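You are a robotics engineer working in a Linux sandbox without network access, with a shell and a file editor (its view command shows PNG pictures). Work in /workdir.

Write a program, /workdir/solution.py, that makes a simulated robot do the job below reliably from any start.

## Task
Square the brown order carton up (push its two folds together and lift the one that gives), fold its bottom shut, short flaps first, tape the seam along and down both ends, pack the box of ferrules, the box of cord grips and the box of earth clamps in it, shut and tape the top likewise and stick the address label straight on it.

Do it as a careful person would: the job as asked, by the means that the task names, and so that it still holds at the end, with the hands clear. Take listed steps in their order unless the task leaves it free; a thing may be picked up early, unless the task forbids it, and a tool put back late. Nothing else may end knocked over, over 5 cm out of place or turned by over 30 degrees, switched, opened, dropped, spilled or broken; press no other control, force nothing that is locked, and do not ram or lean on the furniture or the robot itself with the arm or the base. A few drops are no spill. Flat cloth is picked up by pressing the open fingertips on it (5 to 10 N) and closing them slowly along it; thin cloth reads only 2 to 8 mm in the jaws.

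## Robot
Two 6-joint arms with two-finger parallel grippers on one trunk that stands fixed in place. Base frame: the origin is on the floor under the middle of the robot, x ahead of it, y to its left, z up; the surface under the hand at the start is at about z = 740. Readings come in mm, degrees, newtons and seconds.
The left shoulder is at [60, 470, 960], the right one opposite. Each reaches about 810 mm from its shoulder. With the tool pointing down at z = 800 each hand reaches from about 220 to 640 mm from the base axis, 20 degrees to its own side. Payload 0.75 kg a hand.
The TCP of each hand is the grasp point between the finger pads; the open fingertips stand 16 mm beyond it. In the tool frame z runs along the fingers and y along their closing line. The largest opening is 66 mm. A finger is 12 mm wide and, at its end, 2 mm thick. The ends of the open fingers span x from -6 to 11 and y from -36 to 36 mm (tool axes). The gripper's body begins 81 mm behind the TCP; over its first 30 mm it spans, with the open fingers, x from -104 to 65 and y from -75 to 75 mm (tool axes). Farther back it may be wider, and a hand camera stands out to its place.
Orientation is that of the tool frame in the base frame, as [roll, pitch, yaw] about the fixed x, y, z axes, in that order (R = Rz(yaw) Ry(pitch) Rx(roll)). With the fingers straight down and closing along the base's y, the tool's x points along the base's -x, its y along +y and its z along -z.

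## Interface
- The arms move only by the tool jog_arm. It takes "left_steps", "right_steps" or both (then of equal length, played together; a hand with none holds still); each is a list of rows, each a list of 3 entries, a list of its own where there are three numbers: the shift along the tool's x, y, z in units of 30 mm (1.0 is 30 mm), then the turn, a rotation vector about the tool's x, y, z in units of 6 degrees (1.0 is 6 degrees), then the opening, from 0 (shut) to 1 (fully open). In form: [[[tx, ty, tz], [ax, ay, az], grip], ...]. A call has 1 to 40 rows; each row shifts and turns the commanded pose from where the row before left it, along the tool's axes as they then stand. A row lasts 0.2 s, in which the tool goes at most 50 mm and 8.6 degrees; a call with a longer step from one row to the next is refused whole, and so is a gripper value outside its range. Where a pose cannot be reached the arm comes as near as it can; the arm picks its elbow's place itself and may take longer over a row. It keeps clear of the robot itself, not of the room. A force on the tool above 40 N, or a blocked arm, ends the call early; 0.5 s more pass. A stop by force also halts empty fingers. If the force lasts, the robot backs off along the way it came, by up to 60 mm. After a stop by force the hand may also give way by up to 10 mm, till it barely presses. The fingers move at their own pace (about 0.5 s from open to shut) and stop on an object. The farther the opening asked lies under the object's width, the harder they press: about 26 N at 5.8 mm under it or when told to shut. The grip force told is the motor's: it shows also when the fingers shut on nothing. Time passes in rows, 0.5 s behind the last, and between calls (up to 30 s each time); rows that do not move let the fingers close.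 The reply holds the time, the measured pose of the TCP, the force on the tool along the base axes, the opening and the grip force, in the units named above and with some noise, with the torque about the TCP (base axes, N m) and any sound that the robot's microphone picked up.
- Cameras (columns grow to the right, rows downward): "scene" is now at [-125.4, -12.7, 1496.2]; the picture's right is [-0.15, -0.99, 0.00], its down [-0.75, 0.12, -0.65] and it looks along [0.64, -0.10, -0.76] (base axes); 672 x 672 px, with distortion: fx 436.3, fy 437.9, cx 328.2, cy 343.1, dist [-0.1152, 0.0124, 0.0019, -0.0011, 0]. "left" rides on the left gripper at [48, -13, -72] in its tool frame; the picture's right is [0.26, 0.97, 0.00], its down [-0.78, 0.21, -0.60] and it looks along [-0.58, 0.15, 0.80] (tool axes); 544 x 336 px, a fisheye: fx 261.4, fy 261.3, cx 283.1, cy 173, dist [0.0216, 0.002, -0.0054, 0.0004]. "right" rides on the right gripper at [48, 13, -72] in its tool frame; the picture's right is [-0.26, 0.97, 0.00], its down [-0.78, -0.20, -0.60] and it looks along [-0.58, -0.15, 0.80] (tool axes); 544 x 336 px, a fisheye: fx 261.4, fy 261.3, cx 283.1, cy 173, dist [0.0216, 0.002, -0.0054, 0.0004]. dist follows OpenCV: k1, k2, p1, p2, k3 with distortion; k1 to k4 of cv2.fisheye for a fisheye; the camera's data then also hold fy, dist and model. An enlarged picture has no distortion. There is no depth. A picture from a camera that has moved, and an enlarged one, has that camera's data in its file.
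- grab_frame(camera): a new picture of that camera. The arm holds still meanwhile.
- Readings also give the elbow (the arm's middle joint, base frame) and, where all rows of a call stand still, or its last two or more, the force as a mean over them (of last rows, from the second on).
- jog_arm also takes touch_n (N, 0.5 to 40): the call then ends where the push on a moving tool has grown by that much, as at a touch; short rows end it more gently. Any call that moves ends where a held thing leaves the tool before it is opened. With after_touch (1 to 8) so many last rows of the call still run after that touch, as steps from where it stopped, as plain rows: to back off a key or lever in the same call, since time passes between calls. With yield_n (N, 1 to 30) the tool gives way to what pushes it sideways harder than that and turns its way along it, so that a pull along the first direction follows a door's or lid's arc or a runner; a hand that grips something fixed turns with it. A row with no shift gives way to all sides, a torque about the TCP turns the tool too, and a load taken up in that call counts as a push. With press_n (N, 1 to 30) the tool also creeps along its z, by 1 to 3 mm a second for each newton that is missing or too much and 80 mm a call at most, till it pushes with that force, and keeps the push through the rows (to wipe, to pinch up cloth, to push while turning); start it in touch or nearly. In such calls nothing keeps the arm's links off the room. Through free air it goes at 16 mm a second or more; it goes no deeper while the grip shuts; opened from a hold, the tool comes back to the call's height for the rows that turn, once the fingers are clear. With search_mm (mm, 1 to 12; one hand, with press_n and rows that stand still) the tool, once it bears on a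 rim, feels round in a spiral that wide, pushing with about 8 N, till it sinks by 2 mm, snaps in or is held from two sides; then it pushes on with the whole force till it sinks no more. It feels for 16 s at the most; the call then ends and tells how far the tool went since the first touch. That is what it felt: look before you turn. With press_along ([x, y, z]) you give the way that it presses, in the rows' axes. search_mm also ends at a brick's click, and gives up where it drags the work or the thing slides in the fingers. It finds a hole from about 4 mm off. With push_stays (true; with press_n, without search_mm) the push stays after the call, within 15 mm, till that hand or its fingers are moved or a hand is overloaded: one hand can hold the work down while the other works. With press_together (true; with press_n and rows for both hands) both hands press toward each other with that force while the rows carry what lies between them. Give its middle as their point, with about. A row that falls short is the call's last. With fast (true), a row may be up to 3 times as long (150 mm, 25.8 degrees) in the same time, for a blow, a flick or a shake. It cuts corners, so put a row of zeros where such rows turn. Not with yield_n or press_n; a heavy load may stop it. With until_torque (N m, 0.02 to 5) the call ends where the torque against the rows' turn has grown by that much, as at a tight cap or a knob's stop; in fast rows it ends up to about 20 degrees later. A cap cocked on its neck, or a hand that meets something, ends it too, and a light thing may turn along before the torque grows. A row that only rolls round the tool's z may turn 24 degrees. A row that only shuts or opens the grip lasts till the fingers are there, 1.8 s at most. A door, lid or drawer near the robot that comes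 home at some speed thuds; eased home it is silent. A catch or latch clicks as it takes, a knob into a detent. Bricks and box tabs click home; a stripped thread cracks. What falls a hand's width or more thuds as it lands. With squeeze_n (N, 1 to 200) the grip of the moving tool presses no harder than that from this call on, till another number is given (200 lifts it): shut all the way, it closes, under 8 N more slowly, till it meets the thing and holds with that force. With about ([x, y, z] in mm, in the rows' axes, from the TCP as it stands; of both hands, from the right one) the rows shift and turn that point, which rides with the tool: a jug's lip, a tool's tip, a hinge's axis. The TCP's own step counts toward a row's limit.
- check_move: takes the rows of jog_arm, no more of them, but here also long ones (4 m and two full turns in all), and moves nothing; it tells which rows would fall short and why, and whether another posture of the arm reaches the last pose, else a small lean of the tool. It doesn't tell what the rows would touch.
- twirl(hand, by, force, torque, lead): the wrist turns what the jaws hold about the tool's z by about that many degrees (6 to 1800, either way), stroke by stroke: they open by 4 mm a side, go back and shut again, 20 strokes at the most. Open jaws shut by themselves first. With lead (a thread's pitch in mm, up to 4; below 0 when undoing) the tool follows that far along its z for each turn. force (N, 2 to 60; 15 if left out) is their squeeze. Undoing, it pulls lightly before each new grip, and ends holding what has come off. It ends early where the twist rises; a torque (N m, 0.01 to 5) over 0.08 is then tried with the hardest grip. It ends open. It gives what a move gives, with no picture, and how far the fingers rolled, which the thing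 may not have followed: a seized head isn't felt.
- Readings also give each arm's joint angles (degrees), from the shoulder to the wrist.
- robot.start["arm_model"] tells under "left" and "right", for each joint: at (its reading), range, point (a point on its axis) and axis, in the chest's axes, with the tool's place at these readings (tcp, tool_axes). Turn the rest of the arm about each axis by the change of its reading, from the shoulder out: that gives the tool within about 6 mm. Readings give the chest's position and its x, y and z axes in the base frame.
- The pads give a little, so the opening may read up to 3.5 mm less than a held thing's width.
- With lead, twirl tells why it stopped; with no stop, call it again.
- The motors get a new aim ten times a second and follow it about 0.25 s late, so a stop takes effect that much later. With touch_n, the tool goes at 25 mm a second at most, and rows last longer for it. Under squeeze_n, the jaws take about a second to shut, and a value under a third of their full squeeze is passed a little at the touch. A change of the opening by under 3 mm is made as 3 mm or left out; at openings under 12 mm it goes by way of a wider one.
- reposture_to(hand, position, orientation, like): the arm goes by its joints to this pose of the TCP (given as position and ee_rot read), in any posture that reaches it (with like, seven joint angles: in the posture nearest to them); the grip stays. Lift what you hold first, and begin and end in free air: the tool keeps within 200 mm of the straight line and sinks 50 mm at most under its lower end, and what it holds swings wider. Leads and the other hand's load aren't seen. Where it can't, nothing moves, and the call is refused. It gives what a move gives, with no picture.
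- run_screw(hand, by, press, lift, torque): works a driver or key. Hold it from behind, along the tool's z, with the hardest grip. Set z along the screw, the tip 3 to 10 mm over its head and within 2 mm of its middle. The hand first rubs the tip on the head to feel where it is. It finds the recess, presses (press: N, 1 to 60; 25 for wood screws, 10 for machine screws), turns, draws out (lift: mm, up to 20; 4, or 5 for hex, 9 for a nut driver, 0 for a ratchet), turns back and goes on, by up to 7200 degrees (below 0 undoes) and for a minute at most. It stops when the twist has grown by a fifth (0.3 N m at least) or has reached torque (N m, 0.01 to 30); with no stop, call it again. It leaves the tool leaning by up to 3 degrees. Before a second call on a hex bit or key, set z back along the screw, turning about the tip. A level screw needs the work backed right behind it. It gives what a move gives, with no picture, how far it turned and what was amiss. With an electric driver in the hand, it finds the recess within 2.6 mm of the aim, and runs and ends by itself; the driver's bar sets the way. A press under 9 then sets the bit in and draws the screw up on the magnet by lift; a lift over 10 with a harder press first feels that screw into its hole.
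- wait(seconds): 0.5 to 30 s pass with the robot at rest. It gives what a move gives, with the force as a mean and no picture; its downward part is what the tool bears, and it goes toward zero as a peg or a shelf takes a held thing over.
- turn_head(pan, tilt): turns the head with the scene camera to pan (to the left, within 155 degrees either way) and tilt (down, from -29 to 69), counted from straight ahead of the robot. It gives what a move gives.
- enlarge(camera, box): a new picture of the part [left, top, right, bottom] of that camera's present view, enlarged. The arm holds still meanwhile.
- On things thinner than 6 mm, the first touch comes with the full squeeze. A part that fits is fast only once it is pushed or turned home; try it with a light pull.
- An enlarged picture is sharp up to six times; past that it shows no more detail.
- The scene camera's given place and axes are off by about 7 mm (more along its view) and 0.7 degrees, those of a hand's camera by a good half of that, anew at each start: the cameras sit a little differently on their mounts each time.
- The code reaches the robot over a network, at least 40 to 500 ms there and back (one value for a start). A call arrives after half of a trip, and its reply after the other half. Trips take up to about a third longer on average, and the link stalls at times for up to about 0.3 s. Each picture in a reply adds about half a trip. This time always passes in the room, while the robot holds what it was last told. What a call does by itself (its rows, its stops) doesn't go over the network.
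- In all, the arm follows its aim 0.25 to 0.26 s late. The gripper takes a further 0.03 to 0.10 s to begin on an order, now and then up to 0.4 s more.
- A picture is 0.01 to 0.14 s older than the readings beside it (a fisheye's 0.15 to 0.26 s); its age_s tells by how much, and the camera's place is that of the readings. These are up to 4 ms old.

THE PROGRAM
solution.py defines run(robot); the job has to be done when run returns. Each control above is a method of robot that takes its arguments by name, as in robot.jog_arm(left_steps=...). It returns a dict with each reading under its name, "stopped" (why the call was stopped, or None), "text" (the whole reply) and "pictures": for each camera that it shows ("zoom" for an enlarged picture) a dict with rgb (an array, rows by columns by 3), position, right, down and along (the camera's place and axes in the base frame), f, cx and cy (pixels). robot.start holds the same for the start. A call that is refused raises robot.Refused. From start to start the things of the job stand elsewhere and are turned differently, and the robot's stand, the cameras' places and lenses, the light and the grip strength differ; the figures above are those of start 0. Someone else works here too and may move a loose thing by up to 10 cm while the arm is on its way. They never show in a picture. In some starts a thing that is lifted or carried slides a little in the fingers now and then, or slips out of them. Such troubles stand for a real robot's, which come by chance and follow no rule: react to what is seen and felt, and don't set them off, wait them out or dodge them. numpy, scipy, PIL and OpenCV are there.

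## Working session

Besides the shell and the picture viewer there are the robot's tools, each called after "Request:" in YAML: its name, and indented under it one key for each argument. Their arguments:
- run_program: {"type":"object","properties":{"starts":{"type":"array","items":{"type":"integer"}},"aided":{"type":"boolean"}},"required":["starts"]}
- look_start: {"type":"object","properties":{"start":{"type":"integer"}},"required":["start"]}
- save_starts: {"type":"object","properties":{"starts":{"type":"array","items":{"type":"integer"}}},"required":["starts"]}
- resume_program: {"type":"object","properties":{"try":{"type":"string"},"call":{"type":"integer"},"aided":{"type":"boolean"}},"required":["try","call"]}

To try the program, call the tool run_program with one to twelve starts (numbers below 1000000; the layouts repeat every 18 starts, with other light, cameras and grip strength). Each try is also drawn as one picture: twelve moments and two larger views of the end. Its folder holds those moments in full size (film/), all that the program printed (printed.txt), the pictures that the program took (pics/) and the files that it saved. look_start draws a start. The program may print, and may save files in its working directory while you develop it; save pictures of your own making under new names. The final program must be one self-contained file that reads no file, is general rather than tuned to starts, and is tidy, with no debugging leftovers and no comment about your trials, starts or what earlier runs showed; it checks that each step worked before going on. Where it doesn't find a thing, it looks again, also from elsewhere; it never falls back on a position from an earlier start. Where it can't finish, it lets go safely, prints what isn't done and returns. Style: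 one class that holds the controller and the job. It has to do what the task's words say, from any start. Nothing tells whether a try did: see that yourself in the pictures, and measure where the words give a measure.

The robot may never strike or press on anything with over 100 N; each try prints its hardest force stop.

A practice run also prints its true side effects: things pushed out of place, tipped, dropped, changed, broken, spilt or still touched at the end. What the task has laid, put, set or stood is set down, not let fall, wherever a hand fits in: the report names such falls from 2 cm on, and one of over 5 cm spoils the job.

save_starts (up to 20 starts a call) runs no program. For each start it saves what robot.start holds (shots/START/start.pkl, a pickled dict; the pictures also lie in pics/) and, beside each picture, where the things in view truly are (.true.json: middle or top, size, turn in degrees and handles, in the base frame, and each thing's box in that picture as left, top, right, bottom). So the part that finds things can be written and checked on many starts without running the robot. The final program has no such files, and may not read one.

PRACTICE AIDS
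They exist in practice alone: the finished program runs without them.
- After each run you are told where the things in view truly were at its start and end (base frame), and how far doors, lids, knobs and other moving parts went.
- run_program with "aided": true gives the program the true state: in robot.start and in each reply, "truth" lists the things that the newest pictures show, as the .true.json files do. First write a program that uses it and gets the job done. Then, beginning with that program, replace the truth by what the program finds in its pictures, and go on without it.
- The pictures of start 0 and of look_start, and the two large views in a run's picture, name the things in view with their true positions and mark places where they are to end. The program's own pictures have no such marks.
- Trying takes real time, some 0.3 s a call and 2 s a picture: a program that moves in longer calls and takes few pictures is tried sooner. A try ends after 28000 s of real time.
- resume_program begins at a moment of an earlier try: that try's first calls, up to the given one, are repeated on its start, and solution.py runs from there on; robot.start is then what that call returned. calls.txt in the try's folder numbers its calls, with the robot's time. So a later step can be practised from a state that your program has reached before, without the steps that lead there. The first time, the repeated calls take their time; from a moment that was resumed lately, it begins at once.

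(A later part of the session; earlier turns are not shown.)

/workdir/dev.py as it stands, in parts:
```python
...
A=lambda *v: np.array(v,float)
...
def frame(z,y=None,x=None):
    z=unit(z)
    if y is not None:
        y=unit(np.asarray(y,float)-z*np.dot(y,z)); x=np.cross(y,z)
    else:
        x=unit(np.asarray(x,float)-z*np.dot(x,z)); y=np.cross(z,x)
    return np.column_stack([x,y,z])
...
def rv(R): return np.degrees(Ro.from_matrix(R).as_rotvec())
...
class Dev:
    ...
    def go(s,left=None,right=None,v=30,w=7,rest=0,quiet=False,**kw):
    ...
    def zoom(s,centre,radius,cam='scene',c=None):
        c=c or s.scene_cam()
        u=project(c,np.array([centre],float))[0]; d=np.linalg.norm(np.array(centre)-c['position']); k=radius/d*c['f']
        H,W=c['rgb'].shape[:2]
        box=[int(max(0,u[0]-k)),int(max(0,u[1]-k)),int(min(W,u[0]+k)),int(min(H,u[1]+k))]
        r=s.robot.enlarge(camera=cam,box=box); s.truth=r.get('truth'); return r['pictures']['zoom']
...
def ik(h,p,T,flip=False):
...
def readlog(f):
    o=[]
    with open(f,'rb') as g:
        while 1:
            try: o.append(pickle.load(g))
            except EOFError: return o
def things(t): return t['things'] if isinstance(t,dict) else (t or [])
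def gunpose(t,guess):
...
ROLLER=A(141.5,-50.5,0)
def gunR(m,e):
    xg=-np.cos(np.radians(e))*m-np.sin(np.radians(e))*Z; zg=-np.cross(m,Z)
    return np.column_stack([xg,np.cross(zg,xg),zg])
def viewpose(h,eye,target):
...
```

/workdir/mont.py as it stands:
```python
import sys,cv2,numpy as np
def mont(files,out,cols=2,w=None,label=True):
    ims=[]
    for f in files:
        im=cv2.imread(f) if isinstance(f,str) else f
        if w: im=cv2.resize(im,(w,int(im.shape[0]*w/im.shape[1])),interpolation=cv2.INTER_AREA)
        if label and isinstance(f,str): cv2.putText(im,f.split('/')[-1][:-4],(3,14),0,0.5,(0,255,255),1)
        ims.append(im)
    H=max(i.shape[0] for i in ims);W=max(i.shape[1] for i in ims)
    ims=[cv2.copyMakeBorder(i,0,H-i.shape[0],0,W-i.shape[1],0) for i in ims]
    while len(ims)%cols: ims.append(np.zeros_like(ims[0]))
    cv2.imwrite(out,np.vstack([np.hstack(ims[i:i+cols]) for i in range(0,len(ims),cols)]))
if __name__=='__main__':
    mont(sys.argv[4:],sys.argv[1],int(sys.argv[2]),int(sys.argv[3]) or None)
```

View /workdir/v/a.png

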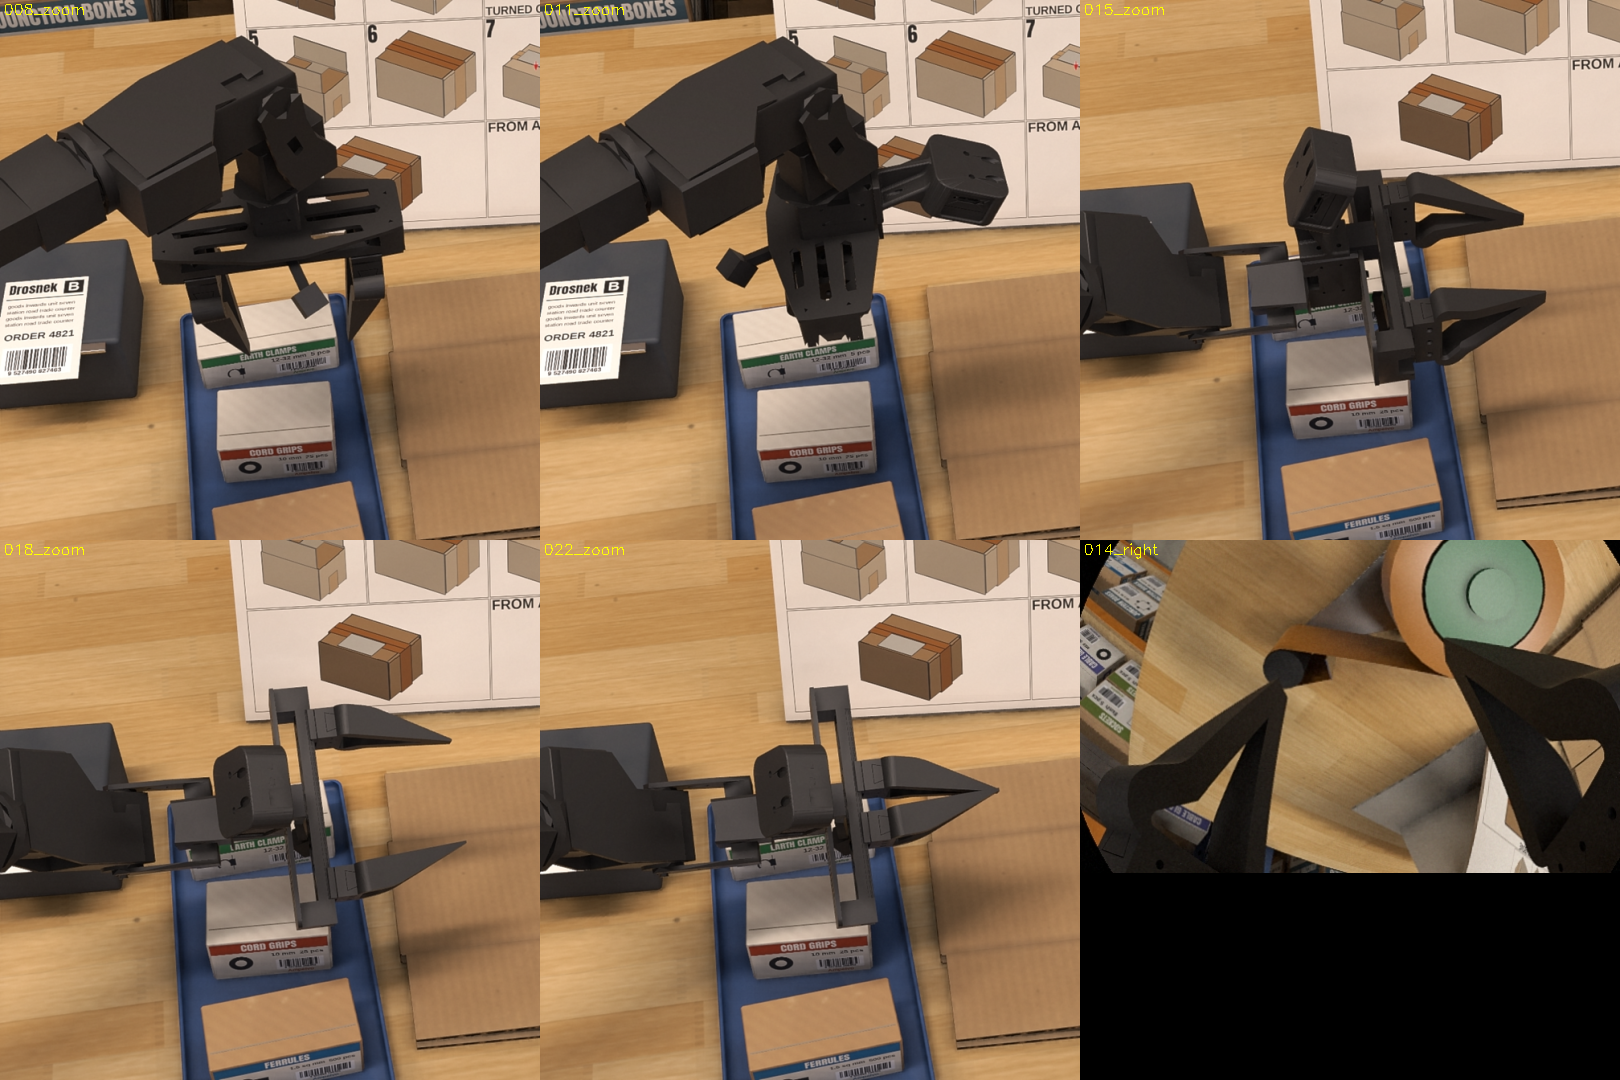

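```bash
cd /workdir; tail -3 runs/021_start0/calls.txt; cat >> dev.py <<'EOF'
class Gun:
    def __init__(s,d):
        s.d=d; a=np.radians(38); s.Rt=frame(A(np.sin(a),0,-np.cos(a)),x=-X); s.pt=A(-46,-16,0)
    def rel(s,fit=False):
        d=s.d; p,R=d.pose('right'); gp=gunpose(d.truth,R@s.Rt.T)
        if gp is None: print('no gun'); return
        c,G=gp; k=[x for x in things(d.truth) if x['name']=='brown order carton']; s.c,s.G=c,G
        print('  TCP in gun',G.T@(p-c),'rot',rv(s.Rt@R.T@G),'roller',c+G@ROLLER,'elev %.0f'%np.degrees(np.arctan2(-G[2,0],G[2,1])),np.round(G[:,2],2).tolist(),[(x['centre'],x['yaw']) for x in k])
        if fit: s.Rt=G.T@R; s.pt=G.T@(p-c)
    def pose(s,roller,G): return (roller+G@(s.pt-ROLLER),G@s.Rt)
def _hzoom(s,cam,centre,radius):
    p,R=s.pose(cam); sg=1 if cam=='right' else -1
    Cr=np.column_stack([A(-0.26*sg,0.97,0),A(-0.78,-0.2*sg,-0.6),A(-0.58,-0.15*sg,0.8)]); C=R@Cr
    c=dict(position=p+R@A(48,13*sg,-72),right=C[:,0],down=C[:,1],along=C[:,2],f=261.4,cx=283,cy=173,model='fisheye',dist=[0,0,0,0],rgb=np.zeros((336,544)))
    return s.zoom(centre,radius,cam,c)
Dev.hzoom=_hzoom
EOF
cat > solution.py <<'EOF'
import sys; sys.path.insert(0,'/workdir')
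from dev import *
def run(robot):
    d=Dev(robot); g=Gun(d)
    d.zoom(A(400,-280,900),200); g.rel(True)
    p,R=viewpose('left',A(470,-90,860),A(440,-280,770)); d.goq(left=(p,R,0),rest=2)
    for e,dz in ((85,28),(112,20),(15,30)):
        G=gunR(-X,e)
        d.go(right=g.pose(A(460,-280,800),G),v=15,w=4,rest=3); d.zoom(A(430,-280,850),200); g.rel(True)
        d.go(right=g.pose(A(460,-280,764-dz),G),v=5,rest=5); d.hzoom('left',A(450,-280,775),70); g.rel()
        d.go(right=g.pose(A(410,-280,764-dz),G),v=4,rest=4); d.hzoom('left',A(440,-280,775),70); g.rel()
        d.go(right=g.pose(A(410,-280,800),G),v=8,rest=3); d.hzoom('left',A(440,-280,775),70); g.rel()
EOF
```

```text
38 70.8 s jog_arm
39 71.0 s grab_frame
40 71.2 s enlarge
```

Request:
resume_program:
  try: "021_start0"
  call: 40
  aided: true

```text
start 0: the program ran to its end; ended at 116 s after 27 calls; force stops 0; side effects: oc gun is still touched; picture: runs/022_start0/film.png
truly, at the start (base frame, mm): brown order carton middle [408.0, -176.0, 742.0], turned -93.0 degrees; box of ferrules middle [296.0, 17.0, 765.0], turned -86.0 degrees; brown order carton inside top [358.0, -173.0, 813.0], turned -93.0 degrees; box of cord grips middle [388.0, 19.0, 766.0], turned -93.0 degrees; box of earth clamps middle [480.0, 20.0, 764.0], turned -87.0 degrees; address label middle [476.0, 187.0, 815.0], turned -93.0 degrees; brown order carton back top flap middle [492.0, -320.0, 751.0], turned to 0.0 degrees (shut 90.0, open 0.0); brown order carton back wall middle [401.0, -315.0, 751.0], turned to 178.0 degrees (shut 90.0, open 0.0); order tray middle [388.0, 19.0, 745.0], turned -89.0 degrees; label feeder middle [509.0, 185.0, 777.0], turned -93.0 degrees; brown order carton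 back bottom flap middle [309.0, -311.0, 751.0], turned to 0.0 degrees (shut 90.0, open 0.0); brown order carton front top flap middle [499.0, -180.0, 742.0], turned to 0.0 degrees (shut 90.0, open 0.0); green tape gun middle [485.0, -535.0, 769.0], turned 3.0 degrees; brown order carton left top flap middle [497.0, -150.0, 748.0], turned to 0.0 degrees (shut 90.0, open 0.0); carton leaflet middle [693.0, -194.0, 873.0], turned -95.0 degrees; brown order carton left wall middle [409.0, -146.0, 748.0], turned to 2.0 degrees (shut 90.0, open 0.0)
truly, at the end (base frame, mm): brown order carton middle [363.0, -182.0, 742.0], turned -90.0 degrees; box of ferrules middle [296.0, 17.0, 765.0], turned -86.0 degrees; brown order carton inside top [313.0, -182.0, 814.0], turned -90.0 degrees; box of cord grips middle [388.0, 19.0, 766.0], turned -93.0 degrees; box of earth clamps middle [480.0, 20.0, 764.0], turned -87.0 degrees; address label middle [476.0, 187.0, 815.0], turned -93.0 degrees; green tape gun middle [348.0, -276.0, 898.0], turned 2.0 degrees; brown order carton left top flap middle [450.0, -151.0, 748.0], turned to 0.0 degrees (shut 90.0, open 0.0); brown order carton front top flap middle [454.0, -181.0, 742.0], turned to 0.1 degrees (shut 90.0, open 0.0); brown order carton left wall middle [363.0, -152.0, 748.0], turned to 2.0 degrees (shut 90.0, open 0.0); brown order carton back bottom flap middle [272.0, -322.0, 751.0], turned to 0.0 degrees (shut 90.0, open 0.0); brown order carton back wall middle [363.0, -322.0, 751.0], turned to 178.0 degrees (shut 90.0, open 0.0); brown order carton back top flap middle [455.0, -321.0, 750.0], turned to 0.6 degrees (shut 90.0, open 0.0); brown order carton front bottom flap middle [271.0, -182.0, 742.0], turned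 to -0.0 degrees (shut 90.0, open 0.0); brown order carton left bottom flap middle [275.0, -152.0, 748.0], turned to 0.0 degrees (shut 90.0, open 0.0); order tray middle [388.0, 19.0, 745.0], turned -89.0 degrees
truly, parts that move: brown order carton back top flap turns from 90 (shut) to 0 (open) degrees: 0 at the start, 0 to 0.6 on the way, 0.6 at the end; brown order carton back wall turns from 90 (shut) to 0 (open) degrees: 178 at the start, 178 to 178 on the way, 178 at the end; brown order carton back bottom flap turns from 90 (shut) to 0 (open) degrees: 0 at the start, 0 to 0 on the way, 0 at the end; brown order carton front top flap turns from 90 (shut) to 0 (open) degrees: 0 at the start, 0 to 0.1 on the way, 0.1 at the end; brown order carton left top flap turns from 90 (shut) to 0 (open) degrees: 0 at the start, 0 to 0 on the way, 0 at the end; brown order carton left wall turns from 90 (shut) to 0 (open) degrees: 2 at the start, 2 to 2 on the way, 2 at the end; brown order carton front bottom flap turns from 90 (shut) to 0 (open) degrees: -0 at the start, -0 to -0 on the way, -0 at the end; brown order carton left bottom flap turns from 90 (shut) to 0 (open) degrees: 0 at the start, 0 to 0 on the way, 0 at the end
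-5. ] w 21.6 25.7 q [  4  46  50  48  97 101]
  TCP in gun [-40.9 -17.3   3.3] rot [ 1.4 -2.2 -1.7] roller [ 464.4 -288.6  811.5] elev 112 [-0.0, -1.0, 0.05] [([408.0, -176.0, 742.0], -93.0)]
t98 R p [ 567.3 -281.6  919. ] err [ 8.1  1.7 18.3] [-0.1 -0.6 -0.6] F [3.5 0.2 2.3] w 21.6 26.2 q [ 4 48 56 50 91 94]
  TCP in gun [-40.  -15.7   3.6] rot [-0.6 -0.1 -0.4] roller [ 467.6 -278.   763.4] elev 112 [-0.0, -1.0, 0.0] [([408.0, -176.0, 742.0], -93.0)]
t103 R p [ 523.1 -285.2  916.3] err [13.9 -1.9 15.6] [ 0.5 -0.5 -1.6] F [13.7 -0.3  3.6] w 21.8 26.2 q [ 4 38 76 51 85 86]
  TCP in gun [-39.6 -15.1   4.4] rot [-1.1  0.1 -0.9] roller [ 421.4 -276.9  762.4] elev 112 [-0.01, -1.0, -0.02] [([370.0, -179.0, 743.0], -90.0)]
t106 R p [ 514.  -284.6  953.4] err [ 4.8 -1.3 -3.3] [-0.2  0.4  0.1] F [ 3.1  0.6 -9.1] w 21.8 25.3 q [ 4 35 74 50 89 90]
  TCP in gun [-40.1 -16.5   3.7] rot [-1.1 -0.4 -1.2] roller [ 410.2 -283.5  800.5] elev 114 [0.02, -1.0, 0.0] [([363.0, -182.0, 742.0], -90.0)]
t112 R p [ 304.2 -282.7  888.6] err [11.8  0.6  9.3] [ 0.8 -1.  -0. ] F [ 2.9 -0.5  1.6] w 21.6 25.8 q [ 18  23 167 148  90 -89]
  TCP in gun [-40.  -23.    7.3] rot [1.  1.5 1.9] roller [ 475.7 -269.4  824. ] elev 12 [0.02, -1.0, -0.04] [([363.0, -182.0, 742.0], -90.0)]
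   ! right hand out of reach, approached as far as the arm can: row 2 (row 2: the arm would meet the robot's body; short by 5.0 mm and 0.0 degrees)
t114 R p [ 303.5 -283.8  884.1] err [0. 0. 0.] [0. 0. 0.] F [ 2.1 -1.  -2.3] w 21.6 25.6 q [ 18  24 167 148  91 -90]
  TCP in gun [-40.6 -23.1   7.4] rot [ 0.1  0.2 -0.3] roller [ 474.9 -270.4  817.7] elev 13 [0.02, -1.0, -0.04] [([363.0, -182.0, 742.0], -90.0)]
   ! right hand out of reach, approached as far as the arm can: row 1 (row 1: the arm would meet the robot's body; short by 4.0 mm and 0.0 degrees)
t115 R p [ 303.4 -283.8  884. ] err [0. 0. 0.] [0. 0. 0.] F [ 1.7 -0.8 -0.9] w 21.6 26.2 q [ 18  24 167 148  91 -90]
  TCP in gun [-40.6 -23.2   7.4] rot [ 0.1  0.2 -0.3] roller [ 474.9 -270.4  817.7] elev 13 [0.02, -1.0, -0.04] [([363.0, -182.0, 742.0], -90.0)]
   ! right hand out of reach, approached as far as the arm can: row 1 (row 1: the arm would meet the robot's body; short by 8.0 mm and 0.0 degrees)
t116 R p [ 303.3 -283.8  883.9] err [0. 0. 0.] [0. 0. 0.] F [ 1.6 -2.1 -2.1] w 21.6 25.8 q [ 18  24 167 148  91 -90]
  TCP in gun [-40.7 -23.3   7.4] rot [ 0.1  0.2 -0.3] roller [ 474.9 -270.4  817.7] elev 13 [0.02, -1.0, -0.04] [([363.0, -182.0, 742.0], -90.0)]
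```

```bash
cd /workdir; python3 mont.py v/a.png 4 400 $(ls runs/022_start0/pics/*zoom.png | tail -12)
```

```text
(no output)
```

View /workdir/v/a.png

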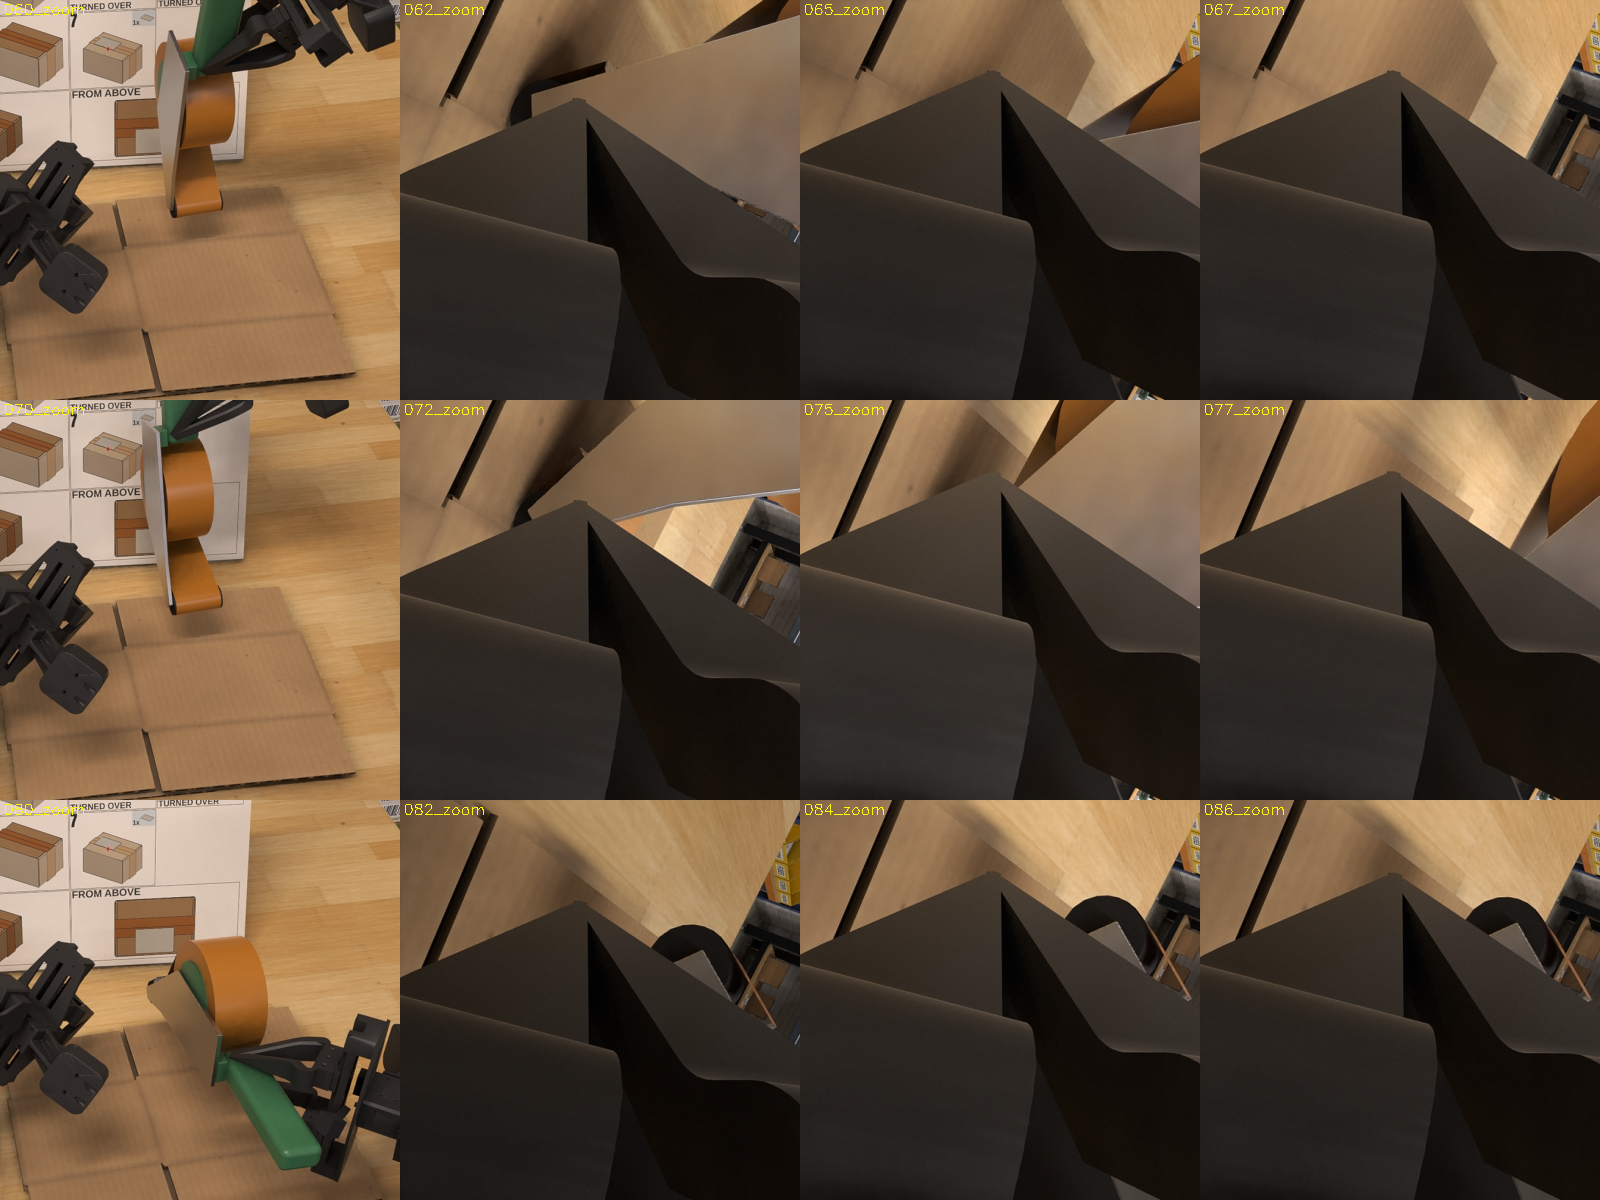

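```bash
cd /workdir; head -14 runs/022_start0/printed.txt; python3 - <<'EOF'
from dev import *
for cmd,r in readlog('runs/022_start0/log.pkl')[1:9]:
    print([l for l in r['text'].split('\n') if not l.startswith(('left_','right_','clock','chest','head','truth'))], r['right_contact_force'],r['right_moment'])
EOF
ls runs/022_start0/film
```

```text
  TCP in gun [-40.  -15.    7.9] rot [ 2.6  7.3 -1.9] roller [ 388.8 -302.6  858. ] elev 44 [0.0, -1.0, -0.02] [([408.0, -176.0, 742.0], -93.0)]
t75 L p [ 461.2 -166.6  815.9] err [ 0.5  1.5 -5.8] [ 0.2  0.1 -0. ] F [ 4.8 -7.1 -1.2] w 0.0 19.5 q [ 58  70  33   1  25 -98]
t79 R p [ 480.6 -287.2  994.9] err [ 1.1  0.7 11. ] [-0.3 -1.4  0.4] F [-9.4 -0.6 -5.6] w 21.8 25.6 q [ 6 13 96 48 68 72]
  TCP in gun [-40.6 -15.2   5.4] rot [-0.9 -1.8 -0.2] roller [ 465.1 -289.4  810. ] elev 84 [0.02, -1.0, 0.04] [([408.0, -176.0, 742.0], -93.0)]
t83 R p [ 488.3 -281.8  947.4] err [ 9.   3.6 26.9] [ 1.  -2.  -0.6] F [ 2.4 -0.7  9.5] w 21.6 25.9 q [  6  18 101  55  62  63]
  TCP in gun [-40.  -14.9   5.8] rot [-0.1 -0.9 -1.5] roller [ 470.4 -275.3  763.3] elev 84 [-0.01, -1.0, -0.0] [([408.0, -176.0, 742.0], -93.0)]
t88 R p [ 444.2 -284.   947.1] err [14.9  1.4 26.6] [ 1.5 -3.  -0.8] F [ 5.5 -0.7 12.9] w 21.6 25.9 q [  6  11 113  58  59  58]
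  TCP in gun [-39.  -14.5   6.8] rot [ 0.3 -0.6 -1.7] roller [ 428.3 -273.8  763.9] elev 84 [-0.02, -1.0, -0.02] [([408.0, -176.0, 743.0], -93.0)]
t91 R p [ 432.2 -286.4  983.9] err [ 2.9 -1.  -0.6] [-0.4  0.4  0.1] F [ 1.7  0.5 -9.5] w 21.6 25.7 q [  6   6 109  52  65  68]
  TCP in gun [-39.7 -15.7   5.2] rot [-0.2 -0.9 -1.6] roller [ 407.2 -285.5  801. ] elev 87 [0.0, -1.0, 0.02] [([408.0, -176.0, 742.0], -93.0)]
t94 R p [ 564.6 -283.9  967.5] err [ 3.7  1.5 11.9] [-0.5 -1.3  0.3] F [-13.8  -0.2  -5. ] w 21.6 25.7 q [  4  46  50  48  97 101]
  TCP in gun [-40.9 -17.3   3.3] rot [ 1.4 -2.2 -1.7] roller [ 464.4 -288.6  811.5] elev 112 [-0.0, -1.0, 0.05] [([408.0, -176.0, 742.0], -93.0)]
t98 R p [ 567.3 -281.6  919. ] err [ 8.1  1.7 18.3] [-0.1 -0.6 -0.6] F [3.5 0.2 2.3] w 21.6 26.2 q [ 4 48 56 50 91 94]
  TCP in gun [-40.  -15.7   3.6] rot [-0.6 -0.1 -0.4] roller [ 467.6 -278.   763.4] elev 112 [-0.0, -1.0, 0.0] [([408.0, -176.0, 742.0], -93.0)]
["right joints allow a turn about the tool's z of: [100.0, -240.0]"] [-9.4, -0.6, -5.6] [0.03, -0.01, -0.18]
["right joints allow a turn about the tool's z of: [110.0, -230.0]"] [2.4, -0.7, 9.5] [-0.07, 0.33, 0.13]
["right joints allow a turn about the tool's z of: [110.0, -230.0]"] [5.5, -0.7, 12.9] [0.01, 0.17, 0.17]
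["right joints allow a turn about the tool's z of: [100.0, -240.0]"] [1.7, 0.5, -9.5] [0.01, 0.0, -0.22]
["right joints allow a turn about the tool's z of: [70.0, -270.0]"] [-13.8, -0.2, -5.0] [0.01, -0.17, -0.12]
["right joints allow a turn about the tool's z of: [80.0, -260.0]"] [3.5, 0.2, 2.3] [-0.13, 0.5, 0.16]
["right joints allow a turn about the tool's z of: [90.0, -260.0]"] [13.7, -0.3, 3.6] [0.0, 0.4, 0.13]
["right joints allow a turn about the tool's z of: [80.0, -260.0]"] [3.1, 0.6, -9.1] [0.05, -0.15, -0.18]
00_55s.png
01_62s.png
02_67s.png
03_67s.png
04_71s.png
05_79s.png
06_88s.png
07_94s.png
08_103s.png
09_103s.png
10_112s.png
11_116s.png
```

View /workdir/runs/022_start0/pics/080_zoom.png

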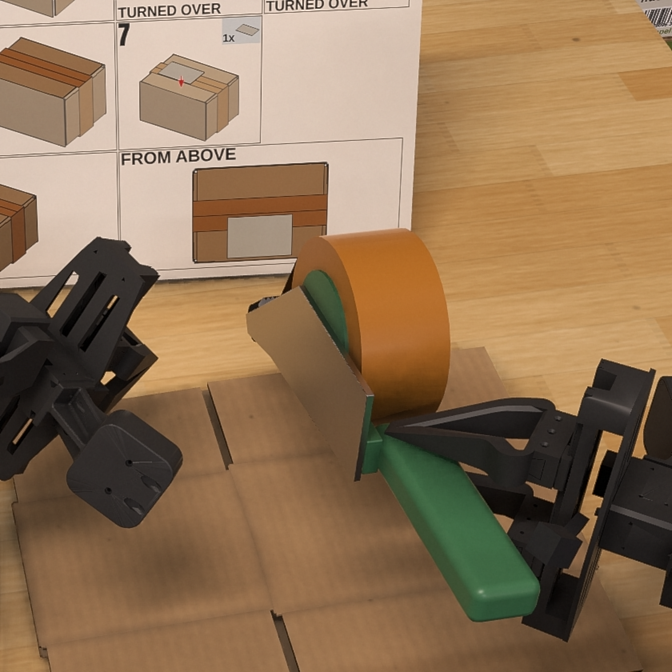

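```bash
cd /workdir; sed -n 50,62p runs/022_start0/calls.txt | tr '\n' ';'; cat > solution.py <<'EOF'
import sys; sys.path.insert(0,'/workdir')
from dev import *
def run(robot):
    d=Dev(robot); g=Gun(d)
    d.zoom(A(430,-280,850),200); g.rel(True)
    p,R=viewpose('left',A(560,-110,850),A(450,-280,770)); d.goq(left=(p,R,1),rest=2)
    G=gunR(-X,112)
    def see(): d.hzoom('left',g.c+g.G@ROLLER,70); g.rel()
    see()
    d.go(right=g.pose(A(460,-280,744),G),v=5,rest=5); see()
    d.go(right=g.pose(A(410,-280,744),G),v=4,rest=4); see()
    d.go(right=g.pose(A(410,-280,775),G),v=8,rest=3); see()
    d.go(right=g.pose(A(410,-280,800),G),v=8,rest=3); see()
    d.go(right=g.pose(A(410,-280,860),G),v=8,rest=3); see(); d.zoom(A(430,-280,800),120)
EOF
```

```text
50 90.7 s jog_arm;51 90.9 s enlarge;52 94.0 s jog_arm;53 94.2 s enlarge;54 98.4 s jog_arm;55 98.6 s enlarge;56 102.8 s jog_arm;57 102.9 s enlarge;58 105.7 s jog_arm;59 105.9 s enlarge;60 112.2 s jog_arm;61 112.4 s enlarge;62 113.6 s jog_arm;
```

Request:
resume_program:
  try: "022_start0"
  call: 53
  aided: true

```text
start 0: the program crashed; ended at 95 s after 2 calls; force stops 0; side effects: oc gun is still touched; picture: runs/023_start0/film.png
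truly, at the start (base frame, mm): brown order carton middle [408.0, -176.0, 742.0], turned -93.0 degrees; box of ferrules middle [296.0, 17.0, 765.0], turned -86.0 degrees; brown order carton inside top [358.0, -173.0, 813.0], turned -93.0 degrees; box of cord grips middle [388.0, 19.0, 766.0], turned -93.0 degrees; box of earth clamps middle [480.0, 20.0, 764.0], turned -87.0 degrees; address label middle [476.0, 187.0, 815.0], turned -93.0 degrees; brown order carton back top flap middle [492.0, -320.0, 751.0], turned to 0.0 degrees (shut 90.0, open 0.0); brown order carton back wall middle [401.0, -315.0, 751.0], turned to 178.0 degrees (shut 90.0, open 0.0); order tray middle [388.0, 19.0, 745.0], turned -89.0 degrees; label feeder middle [509.0, 185.0, 777.0], turned -93.0 degrees; brown order carton back bottom flap middle [309.0, -311.0, 751.0], turned to 0.0 degrees (shut 90.0, open 0.0); brown order carton front top flap middle [499.0, -180.0, 742.0], turned to 0.0 degrees (shut 90.0, open 0.0); green tape gun middle [485.0, -535.0, 769.0], turned 3.0 degrees; brown order carton left top flap middle [497.0, -150.0, 748.0], turned to 0.0 degrees (shut 90.0, open 0.0); carton leaflet middle [693.0, -194.0, 873.0], turned -95.0 degrees; brown order carton left wall middle [409.0, -146.0, 748.0], turned to 2.0 degrees (shut 90.0, open 0.0)
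truly, at the end (base frame, mm): brown order carton middle [408.0, -176.0, 742.0], turned -93.0 degrees; box of ferrules middle [296.0, 17.0, 765.0], turned -86.0 degrees; brown order carton inside top [358.0, -173.0, 813.0], turned -93.0 degrees; box of cord grips middle [388.0, 19.0, 766.0], turned -93.0 degrees; box of earth clamps middle [480.0, 20.0, 764.0], turned -87.0 degrees; address label middle [476.0, 187.0, 815.0], turned -93.0 degrees; green tape gun middle [565.0, -283.0, 923.0], turned -173.0 degrees; brown order carton left top flap middle [497.0, -150.0, 748.0], turned to 0.0 degrees (shut 90.0, open 0.0); brown order carton front top flap middle [499.0, -180.0, 742.0], turned to 0.1 degrees (shut 90.0, open 0.0); brown order carton left wall middle [409.0, -146.0, 748.0], turned to 2.0 degrees (shut 90.0, open 0.0); brown order carton left bottom flap middle [322.0, -141.0, 748.0], turned to 0.0 degrees (shut 90.0, open 0.0); brown order carton front bottom flap middle [316.0, -171.0, 742.0], turned to -0.0 degrees (shut 90.0, open 0.0); brown order carton back top flap middle [492.0, -320.0, 750.0], turned to 0.4 degrees (shut 90.0, open 0.0); brown order carton back wall middle [401.0, -315.0, 751.0], turned to 178.0 degrees (shut 90.0, open 0.0); carton leaflet middle [693.0, -194.0, 873.0], turned -95.0 degrees; order tray middle [388.0, 19.0, 745.0], turned -89.0 degrees
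truly, parts that move: brown order carton back top flap turns from 90 (shut) to 0 (open) degrees: 0 at the start, 0 to 0.5 on the way, 0.4 at the end; brown order carton back wall turns from 90 (shut) to 0 (open) degrees: 178 at the start, 178 to 178 on the way, 178 at the end; brown order carton back bottom flap turns from 90 (shut) to 0 (open) degrees: 0 at the start, 0 to 0 on the way, 0 at the end; brown order carton front top flap turns from 90 (shut) to 0 (open) degrees: 0 at the start, 0 to 0.1 on the way, 0.1 at the end; brown order carton left top flap turns from 90 (shut) to 0 (open) degrees: 0 at the start, 0 to 0 on the way, 0 at the end; brown order carton left wall turns from 90 (shut) to 0 (open) degrees: 2 at the start, 2 to 2 on the way, 2 at the end; brown order carton left bottom flap turns from 90 (shut) to 0 (open) degrees: 0 at the start, 0 to 0 on the way, 0 at the end; brown order carton front bottom flap turns from 90 (shut) to 0 (open) degrees: -0 at the start, -0 to -0 on the way, -0 at the end
  TCP in gun [-40.8 -17.2   3.4] rot [ 2.8  3.2 -3.8] roller [ 464.4 -288.7  811.5] elev 112 [-0.0, -1.0, 0.05] [([408.0, -176.0, 742.0], -93.0)]
Traceback (most recent call last):
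  File "solution.py", line 6, in run
    p,R=viewpose('left',A(560,-110,850),A(450,-280,770)); d.goq(left=(p,R,1),rest=2)
        ~~~~~~~~^^^^^^^^^^^^^^^^^^^^^^^^^^^^^^^^^^^^^^^^
  File "/workdir/dev.py", line 208, in viewpose
    return best[1:]
           ~~~~^^^^
TypeError: 'NoneType' object is not subscriptable
```

```bash
cd /workdir; python3 mont.py v/a.png 4 400 $(ls runs/023_start0/pics/*zoom.png | tail -7)
```

```text
(no output)
```

View /workdir/v/a.png

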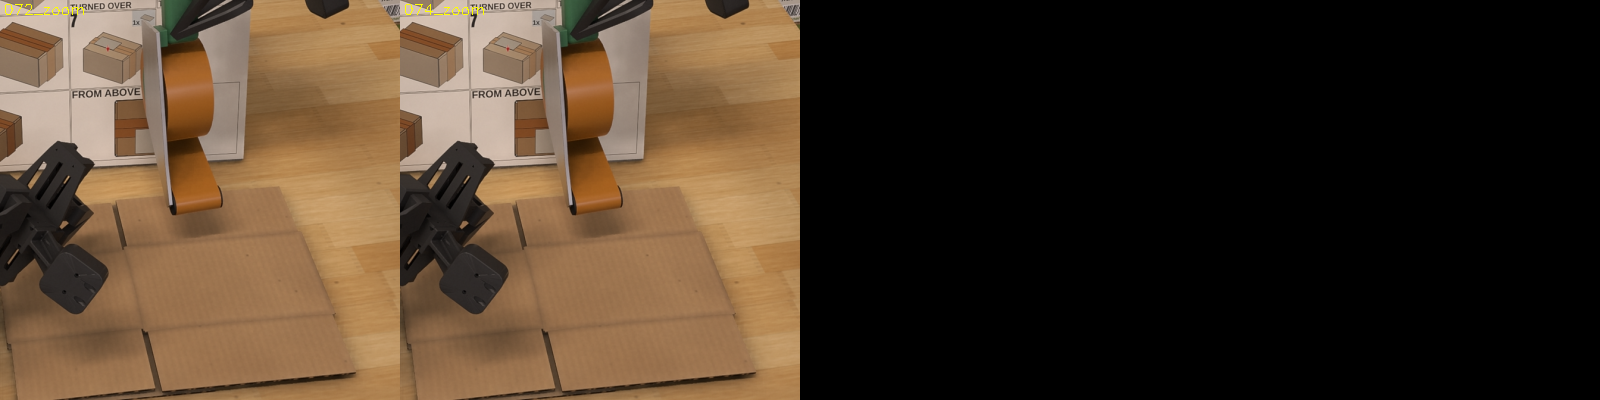

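```bash
cd /workdir; sed -i "s/p,R=viewpose('left',A(560,-110,850),A(450,-280,770)); d.goq(left=(p,R,1),rest=2)/p,R=viewpose('left',A(500,-105,860),A(450,-280,780)); d.goq(left=(p,R,1),rest=2)/" solution.py; python3 -c "
from dev import *
p,R=viewpose('left',A(500,-105,860),A(450,-280,780)); print(p,R,ik('left',p,R))"
```

```text
Traceback (most recent call last):
  File "<string>", line 3, in <module>
    p,R=viewpose('left',A(500,-105,860),A(450,-280,780)); print(p,R,ik('left',p,R))
        ~~~~~~~~^^^^^^^^^^^^^^^^^^^^^^^^^^^^^^^^^^^^^^^^
  File "/workdir/dev.py", line 208, in viewpose
    return best[1:]
           ~~~~^^^^
TypeError: 'NoneType' object is not subscriptable
```

```bash
cd /workdir; sed -i "s/A(500,-105,860),A(450,-280,780)/A(470,-90,860),A(440,-280,770)/" solution.py
```

```text
(no output)
```

Request:
resume_program:
  try: "022_start0"
  call: 53
  aided: true

```text
start 0: the program ran to its end; ended at 114 s after 15 calls; force stops 0; side effects: oc gun is still touched; picture: runs/024_start0/film.png
truly, at the start (base frame, mm): brown order carton middle [408.0, -176.0, 742.0], turned -93.0 degrees; box of ferrules middle [296.0, 17.0, 765.0], turned -86.0 degrees; brown order carton inside top [358.0, -173.0, 813.0], turned -93.0 degrees; box of cord grips middle [388.0, 19.0, 766.0], turned -93.0 degrees; box of earth clamps middle [480.0, 20.0, 764.0], turned -87.0 degrees; address label middle [476.0, 187.0, 815.0], turned -93.0 degrees; brown order carton back top flap middle [492.0, -320.0, 751.0], turned to 0.0 degrees (shut 90.0, open 0.0); brown order carton back wall middle [401.0, -315.0, 751.0], turned to 178.0 degrees (shut 90.0, open 0.0); order tray middle [388.0, 19.0, 745.0], turned -89.0 degrees;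 label feeder middle [509.0, 185.0, 777.0], turned -93.0 degrees; brown order carton back bottom flap middle [309.0, -311.0, 751.0], turned to 0.0 degrees (shut 90.0, open 0.0); brown order carton front top flap middle [499.0, -180.0, 742.0], turned to 0.0 degrees (shut 90.0, open 0.0); green tape gun middle [485.0, -535.0, 769.0], turned 3.0 degrees; brown order carton left top flap middle [497.0, -150.0, 748.0], turned to 0.0 degrees (shut 90.0, open 0.0); carton leaflet middle [693.0, -194.0, 873.0], turned -95.0 degrees; brown order carton left wall middle [409.0, -146.0, 748.0], turned to 2.0 degrees (shut 90.0, open 0.0)
truly, at the end (base frame, mm): box of ferrules middle [296.0, 17.0, 765.0], turned -86.0 degrees; brown order carton inside top [298.0, -181.0, 813.0], turned -89.0 degrees; box of cord grips middle [388.0, 19.0, 766.0], turned -93.0 degrees; box of earth clamps middle [480.0, 20.0, 764.0], turned -87.0 degrees; address label middle [476.0, 187.0, 815.0], turned -93.0 degrees; green tape gun middle [510.0, -283.0, 958.0], turned -177.0 degrees; brown order carton left top flap middle [434.0, -149.0, 748.0], turned to 0.0 degrees (shut 90.0, open 0.0); brown order carton front top flap middle [439.0, -179.0, 742.0], turned to 0.1 degrees (shut 90.0, open 0.0); brown order carton left wall middle [347.0, -150.0, 748.0], turned to 2.0 degrees (shut 90.0, open 0.0); brown order carton back top flap middle [441.0, -318.0, 750.0], turned to 0.4 degrees (shut 90.0, open 0.0); brown order carton back wall middle [350.0, -320.0, 751.0], turned to 178.0 degrees (shut 90.0, open 0.0); brown order carton left bottom flap middle [259.0, -152.0, 748.0], turned to 0.0 degrees (shut 90.0, open 0.0); order tray middle [388.0, 19.0, 745.0], turned -89.0 degrees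; brown order carton front bottom flap middle [256.0, -182.0, 742.0], turned to 0.0 degrees (shut 90.0, open 0.0); carton leaflet middle [693.0, -194.0, 873.0], turned -95.0 degrees; brown order carton back bottom flap middle [259.0, -322.0, 751.0], turned to 0.0 degrees (shut 90.0, open 0.0)
truly, parts that move: brown order carton back top flap turns from 90 (shut) to 0 (open) degrees: 0 at the start, 0 to 0.4 on the way, 0.4 at the end; brown order carton back wall turns from 90 (shut) to 0 (open) degrees: 178 at the start, 178 to 178 on the way, 178 at the end; brown order carton back bottom flap turns from 90 (shut) to 0 (open) degrees: 0 at the start, 0 to 0 on the way, 0 at the end; brown order carton front top flap turns from 90 (shut) to 0 (open) degrees: 0 at the start, 0 to 0.1 on the way, 0.1 at the end; brown order carton left top flap turns from 90 (shut) to 0 (open) degrees: 0 at the start, 0 to 0 on the way, 0 at the end; brown order carton left wall turns from 90 (shut) to 0 (open) degrees: 2 at the start, 2 to 2 on the way, 2 at the end; brown order carton left bottom flap turns from 90 (shut) to 0 (open) degrees: 0 at the start, 0 to 0 on the way, 0 at the end; brown order carton front bottom flap turns from 90 (shut) to 0 (open) degrees: -0 at the start, -0 to -0 on the way, 0 at the end
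  TCP in gun [-40.8 -17.2   3.4] rot [ 2.8  3.2 -3.8] roller [ 464.4 -288.7  811.5] elev 112 [-0.0, -1.0, 0.05] [([408.0, -176.0, 742.0], -93.0)]
t97 L p [ 460.1 -167.4  817.2] err [-0.6  0.7 -4.5] [ 0.2  0.3 -0.1] F [ 3.8 -6.5 -1.8] w 65.5 0.0 q [ 58  70  32   1  25 -98]
  TCP in gun [-40.9 -17.    3.4] rot [-0.1 -0.  -0.1] roller [ 464.4 -288.6  811.5] elev 112 [-0.0, -1.0, 0.05] []
t101 R p [ 566.8 -285.6  915.6] err [ 7.6 -2.2 15. ] [ 0.5  0.4 -1.7] F [ 6.3 -0.5  7.3] w 21.6 25.8 q [ 3 48 57 51 91 94]
  TCP in gun [-39.5 -16.    3.6] rot [-1.4 -1.2 -0.7] roller [ 464.  -282.   762.7] elev 113 [-0.0, -1.0, 0.0] []
t106 R p [ 519.3 -287.5  909.5] err [10.1 -4.1  8.9] [ 0.9  1.4 -2.6] F [12.8 -0.5  6. ] w 22.1 26.3 q [ 3 39 77 52 84 87]
  TCP in gun [-39.7 -15.6   4.3] rot [-1.  -1.2 -2.6] roller [ 408.6 -280.4  762. ] elev 116 [-0.02, -1.0, -0.0] []
t108 R p [ 510.1 -284.8  917.6] err [  0.9  -1.4 -14. ] [0.1 1.7 0.1] F [ 0.9  0.  -9.1] w 21.8 25.9 q [ 4 38 77 50 87 87]
  TCP in gun [-39.3 -16.5   3.9] rot [-1.7 -0.9 -1.7] roller [ 401.7 -284.8  768.9] elev 115 [0.04, -1.0, 0.0] [([347.0, -180.0, 742.0], -89.0)]
t110 R p [ 510.  -284.8  942.1] err [  0.8  -1.4 -14.5] [0.1 1.7 0.1] F [ 2.3  0.4 -9.4] w 21.8 25.7 q [ 4 36 75 50 89 90]
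  TCP in gun [-39.7 -16.8   3.9] rot [-1.7 -0.9 -1.7] roller [ 401.7 -284.8  792.9] elev 115 [0.04, -1.0, 0.0] [([347.0, -180.0, 742.0], -89.0)]
t114 R p [ 511.5 -285.6 1000.8] err [  2.3  -2.2 -15.8] [-0.2  1.8  0.2] F [ 3.  -0.7 -8.9] w 21.8 25.7 q [ 4 32 69 50 95 97]
  TCP in gun [-39.6 -16.3   3.4] rot [-0.3 -1.  -1.9] roller [ 402.3 -286.5  852.3] elev 116 [0.02, -1.0, 0.02] []
```

```bash
cd /workdir; python3 mont.py v/a.png 4 400 $(ls runs/024_start0/pics/*zoom.png | tail -7)
```

```text
(no output)
```

View /workdir/v/a.png

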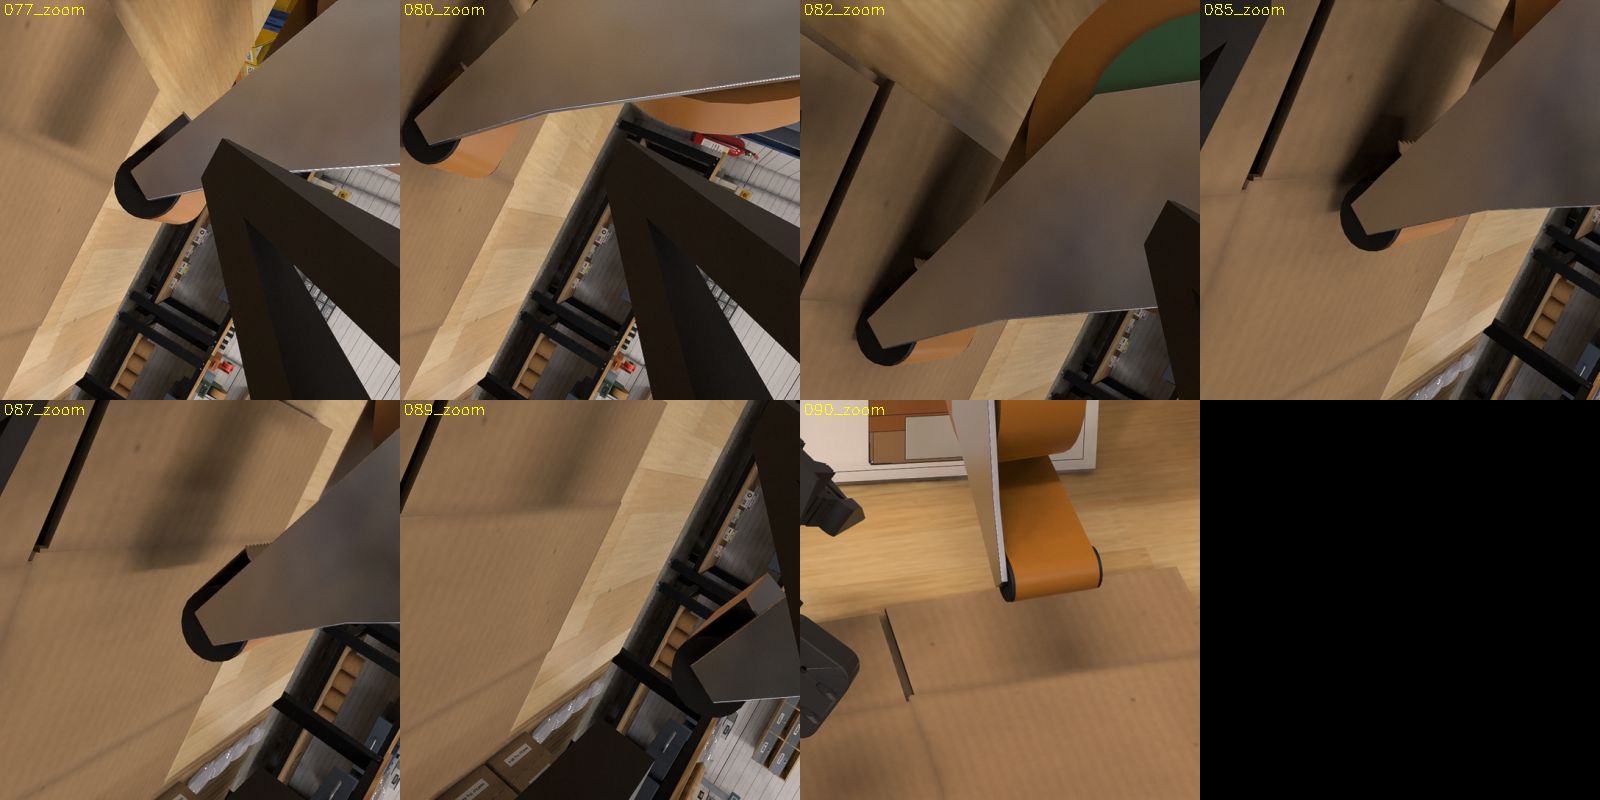

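```bash
cd /workdir; cat > solution.py <<'EOF'
import sys; sys.path.insert(0,'/workdir')
from dev import *
def run(robot):
    d=Dev(robot); g=Gun(d)
    d.zoom(A(430,-280,850),200); g.rel(True)
    RL=frame(A(.3,-.55,-.8),x=A(-.5,.86,0))
    d.goq(left=(A(400,-190,830),RL,0),rest=2)
    d.go(left=(A(400,-190,738),None),v=8,rest=3)
    G=gunR(-X,112)
    def see(): d.zoom(A(430,-280,790),110); g.rel()
    d.go(right=g.pose(A(480,-280,744),G),v=5,rest=5); see()
    d.go(right=g.pose(A(430,-280,744),G),v=4,rest=4); see()
    d.go(right=g.pose(A(380,-280,744),G),v=4,rest=4); see()
    d.go(right=g.pose(A(380,-280,800),G),v=8,rest=3); see()
    d.go(right=g.pose(A(380,-280,860),G),v=8,rest=3); see()
    d.go(right=g.pose(A(400,-380,900),G),v=8,rest=3); see()
EOF
python3 -c "
from dev import *
RL=frame(A(.3,-.55,-.8),x=A(-.5,.86,0));print(ik('left',A(400,-190,738),RL),ik('left',A(400,-190,830),RL))"
```

```text
None None
```

```bash
cd /workdir; sed -i "s/A(.3,-.55,-.8)/A(.35,-.65,-.75)/; s/A(400,-190,/A(400,-150,/g" solution.py; python3 -c "
from dev import *
RL=frame(A(.35,-.65,-.75),x=A(-.5,.86,0));print(ik('left',A(400,-150,738),RL),ik('left',A(400,-150,830),RL))"
```

```text
[61.2 67.8 49.5  1.2 18.2  1.1] [61.2 57.  52.5  0.9 25.9  1.4]
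```

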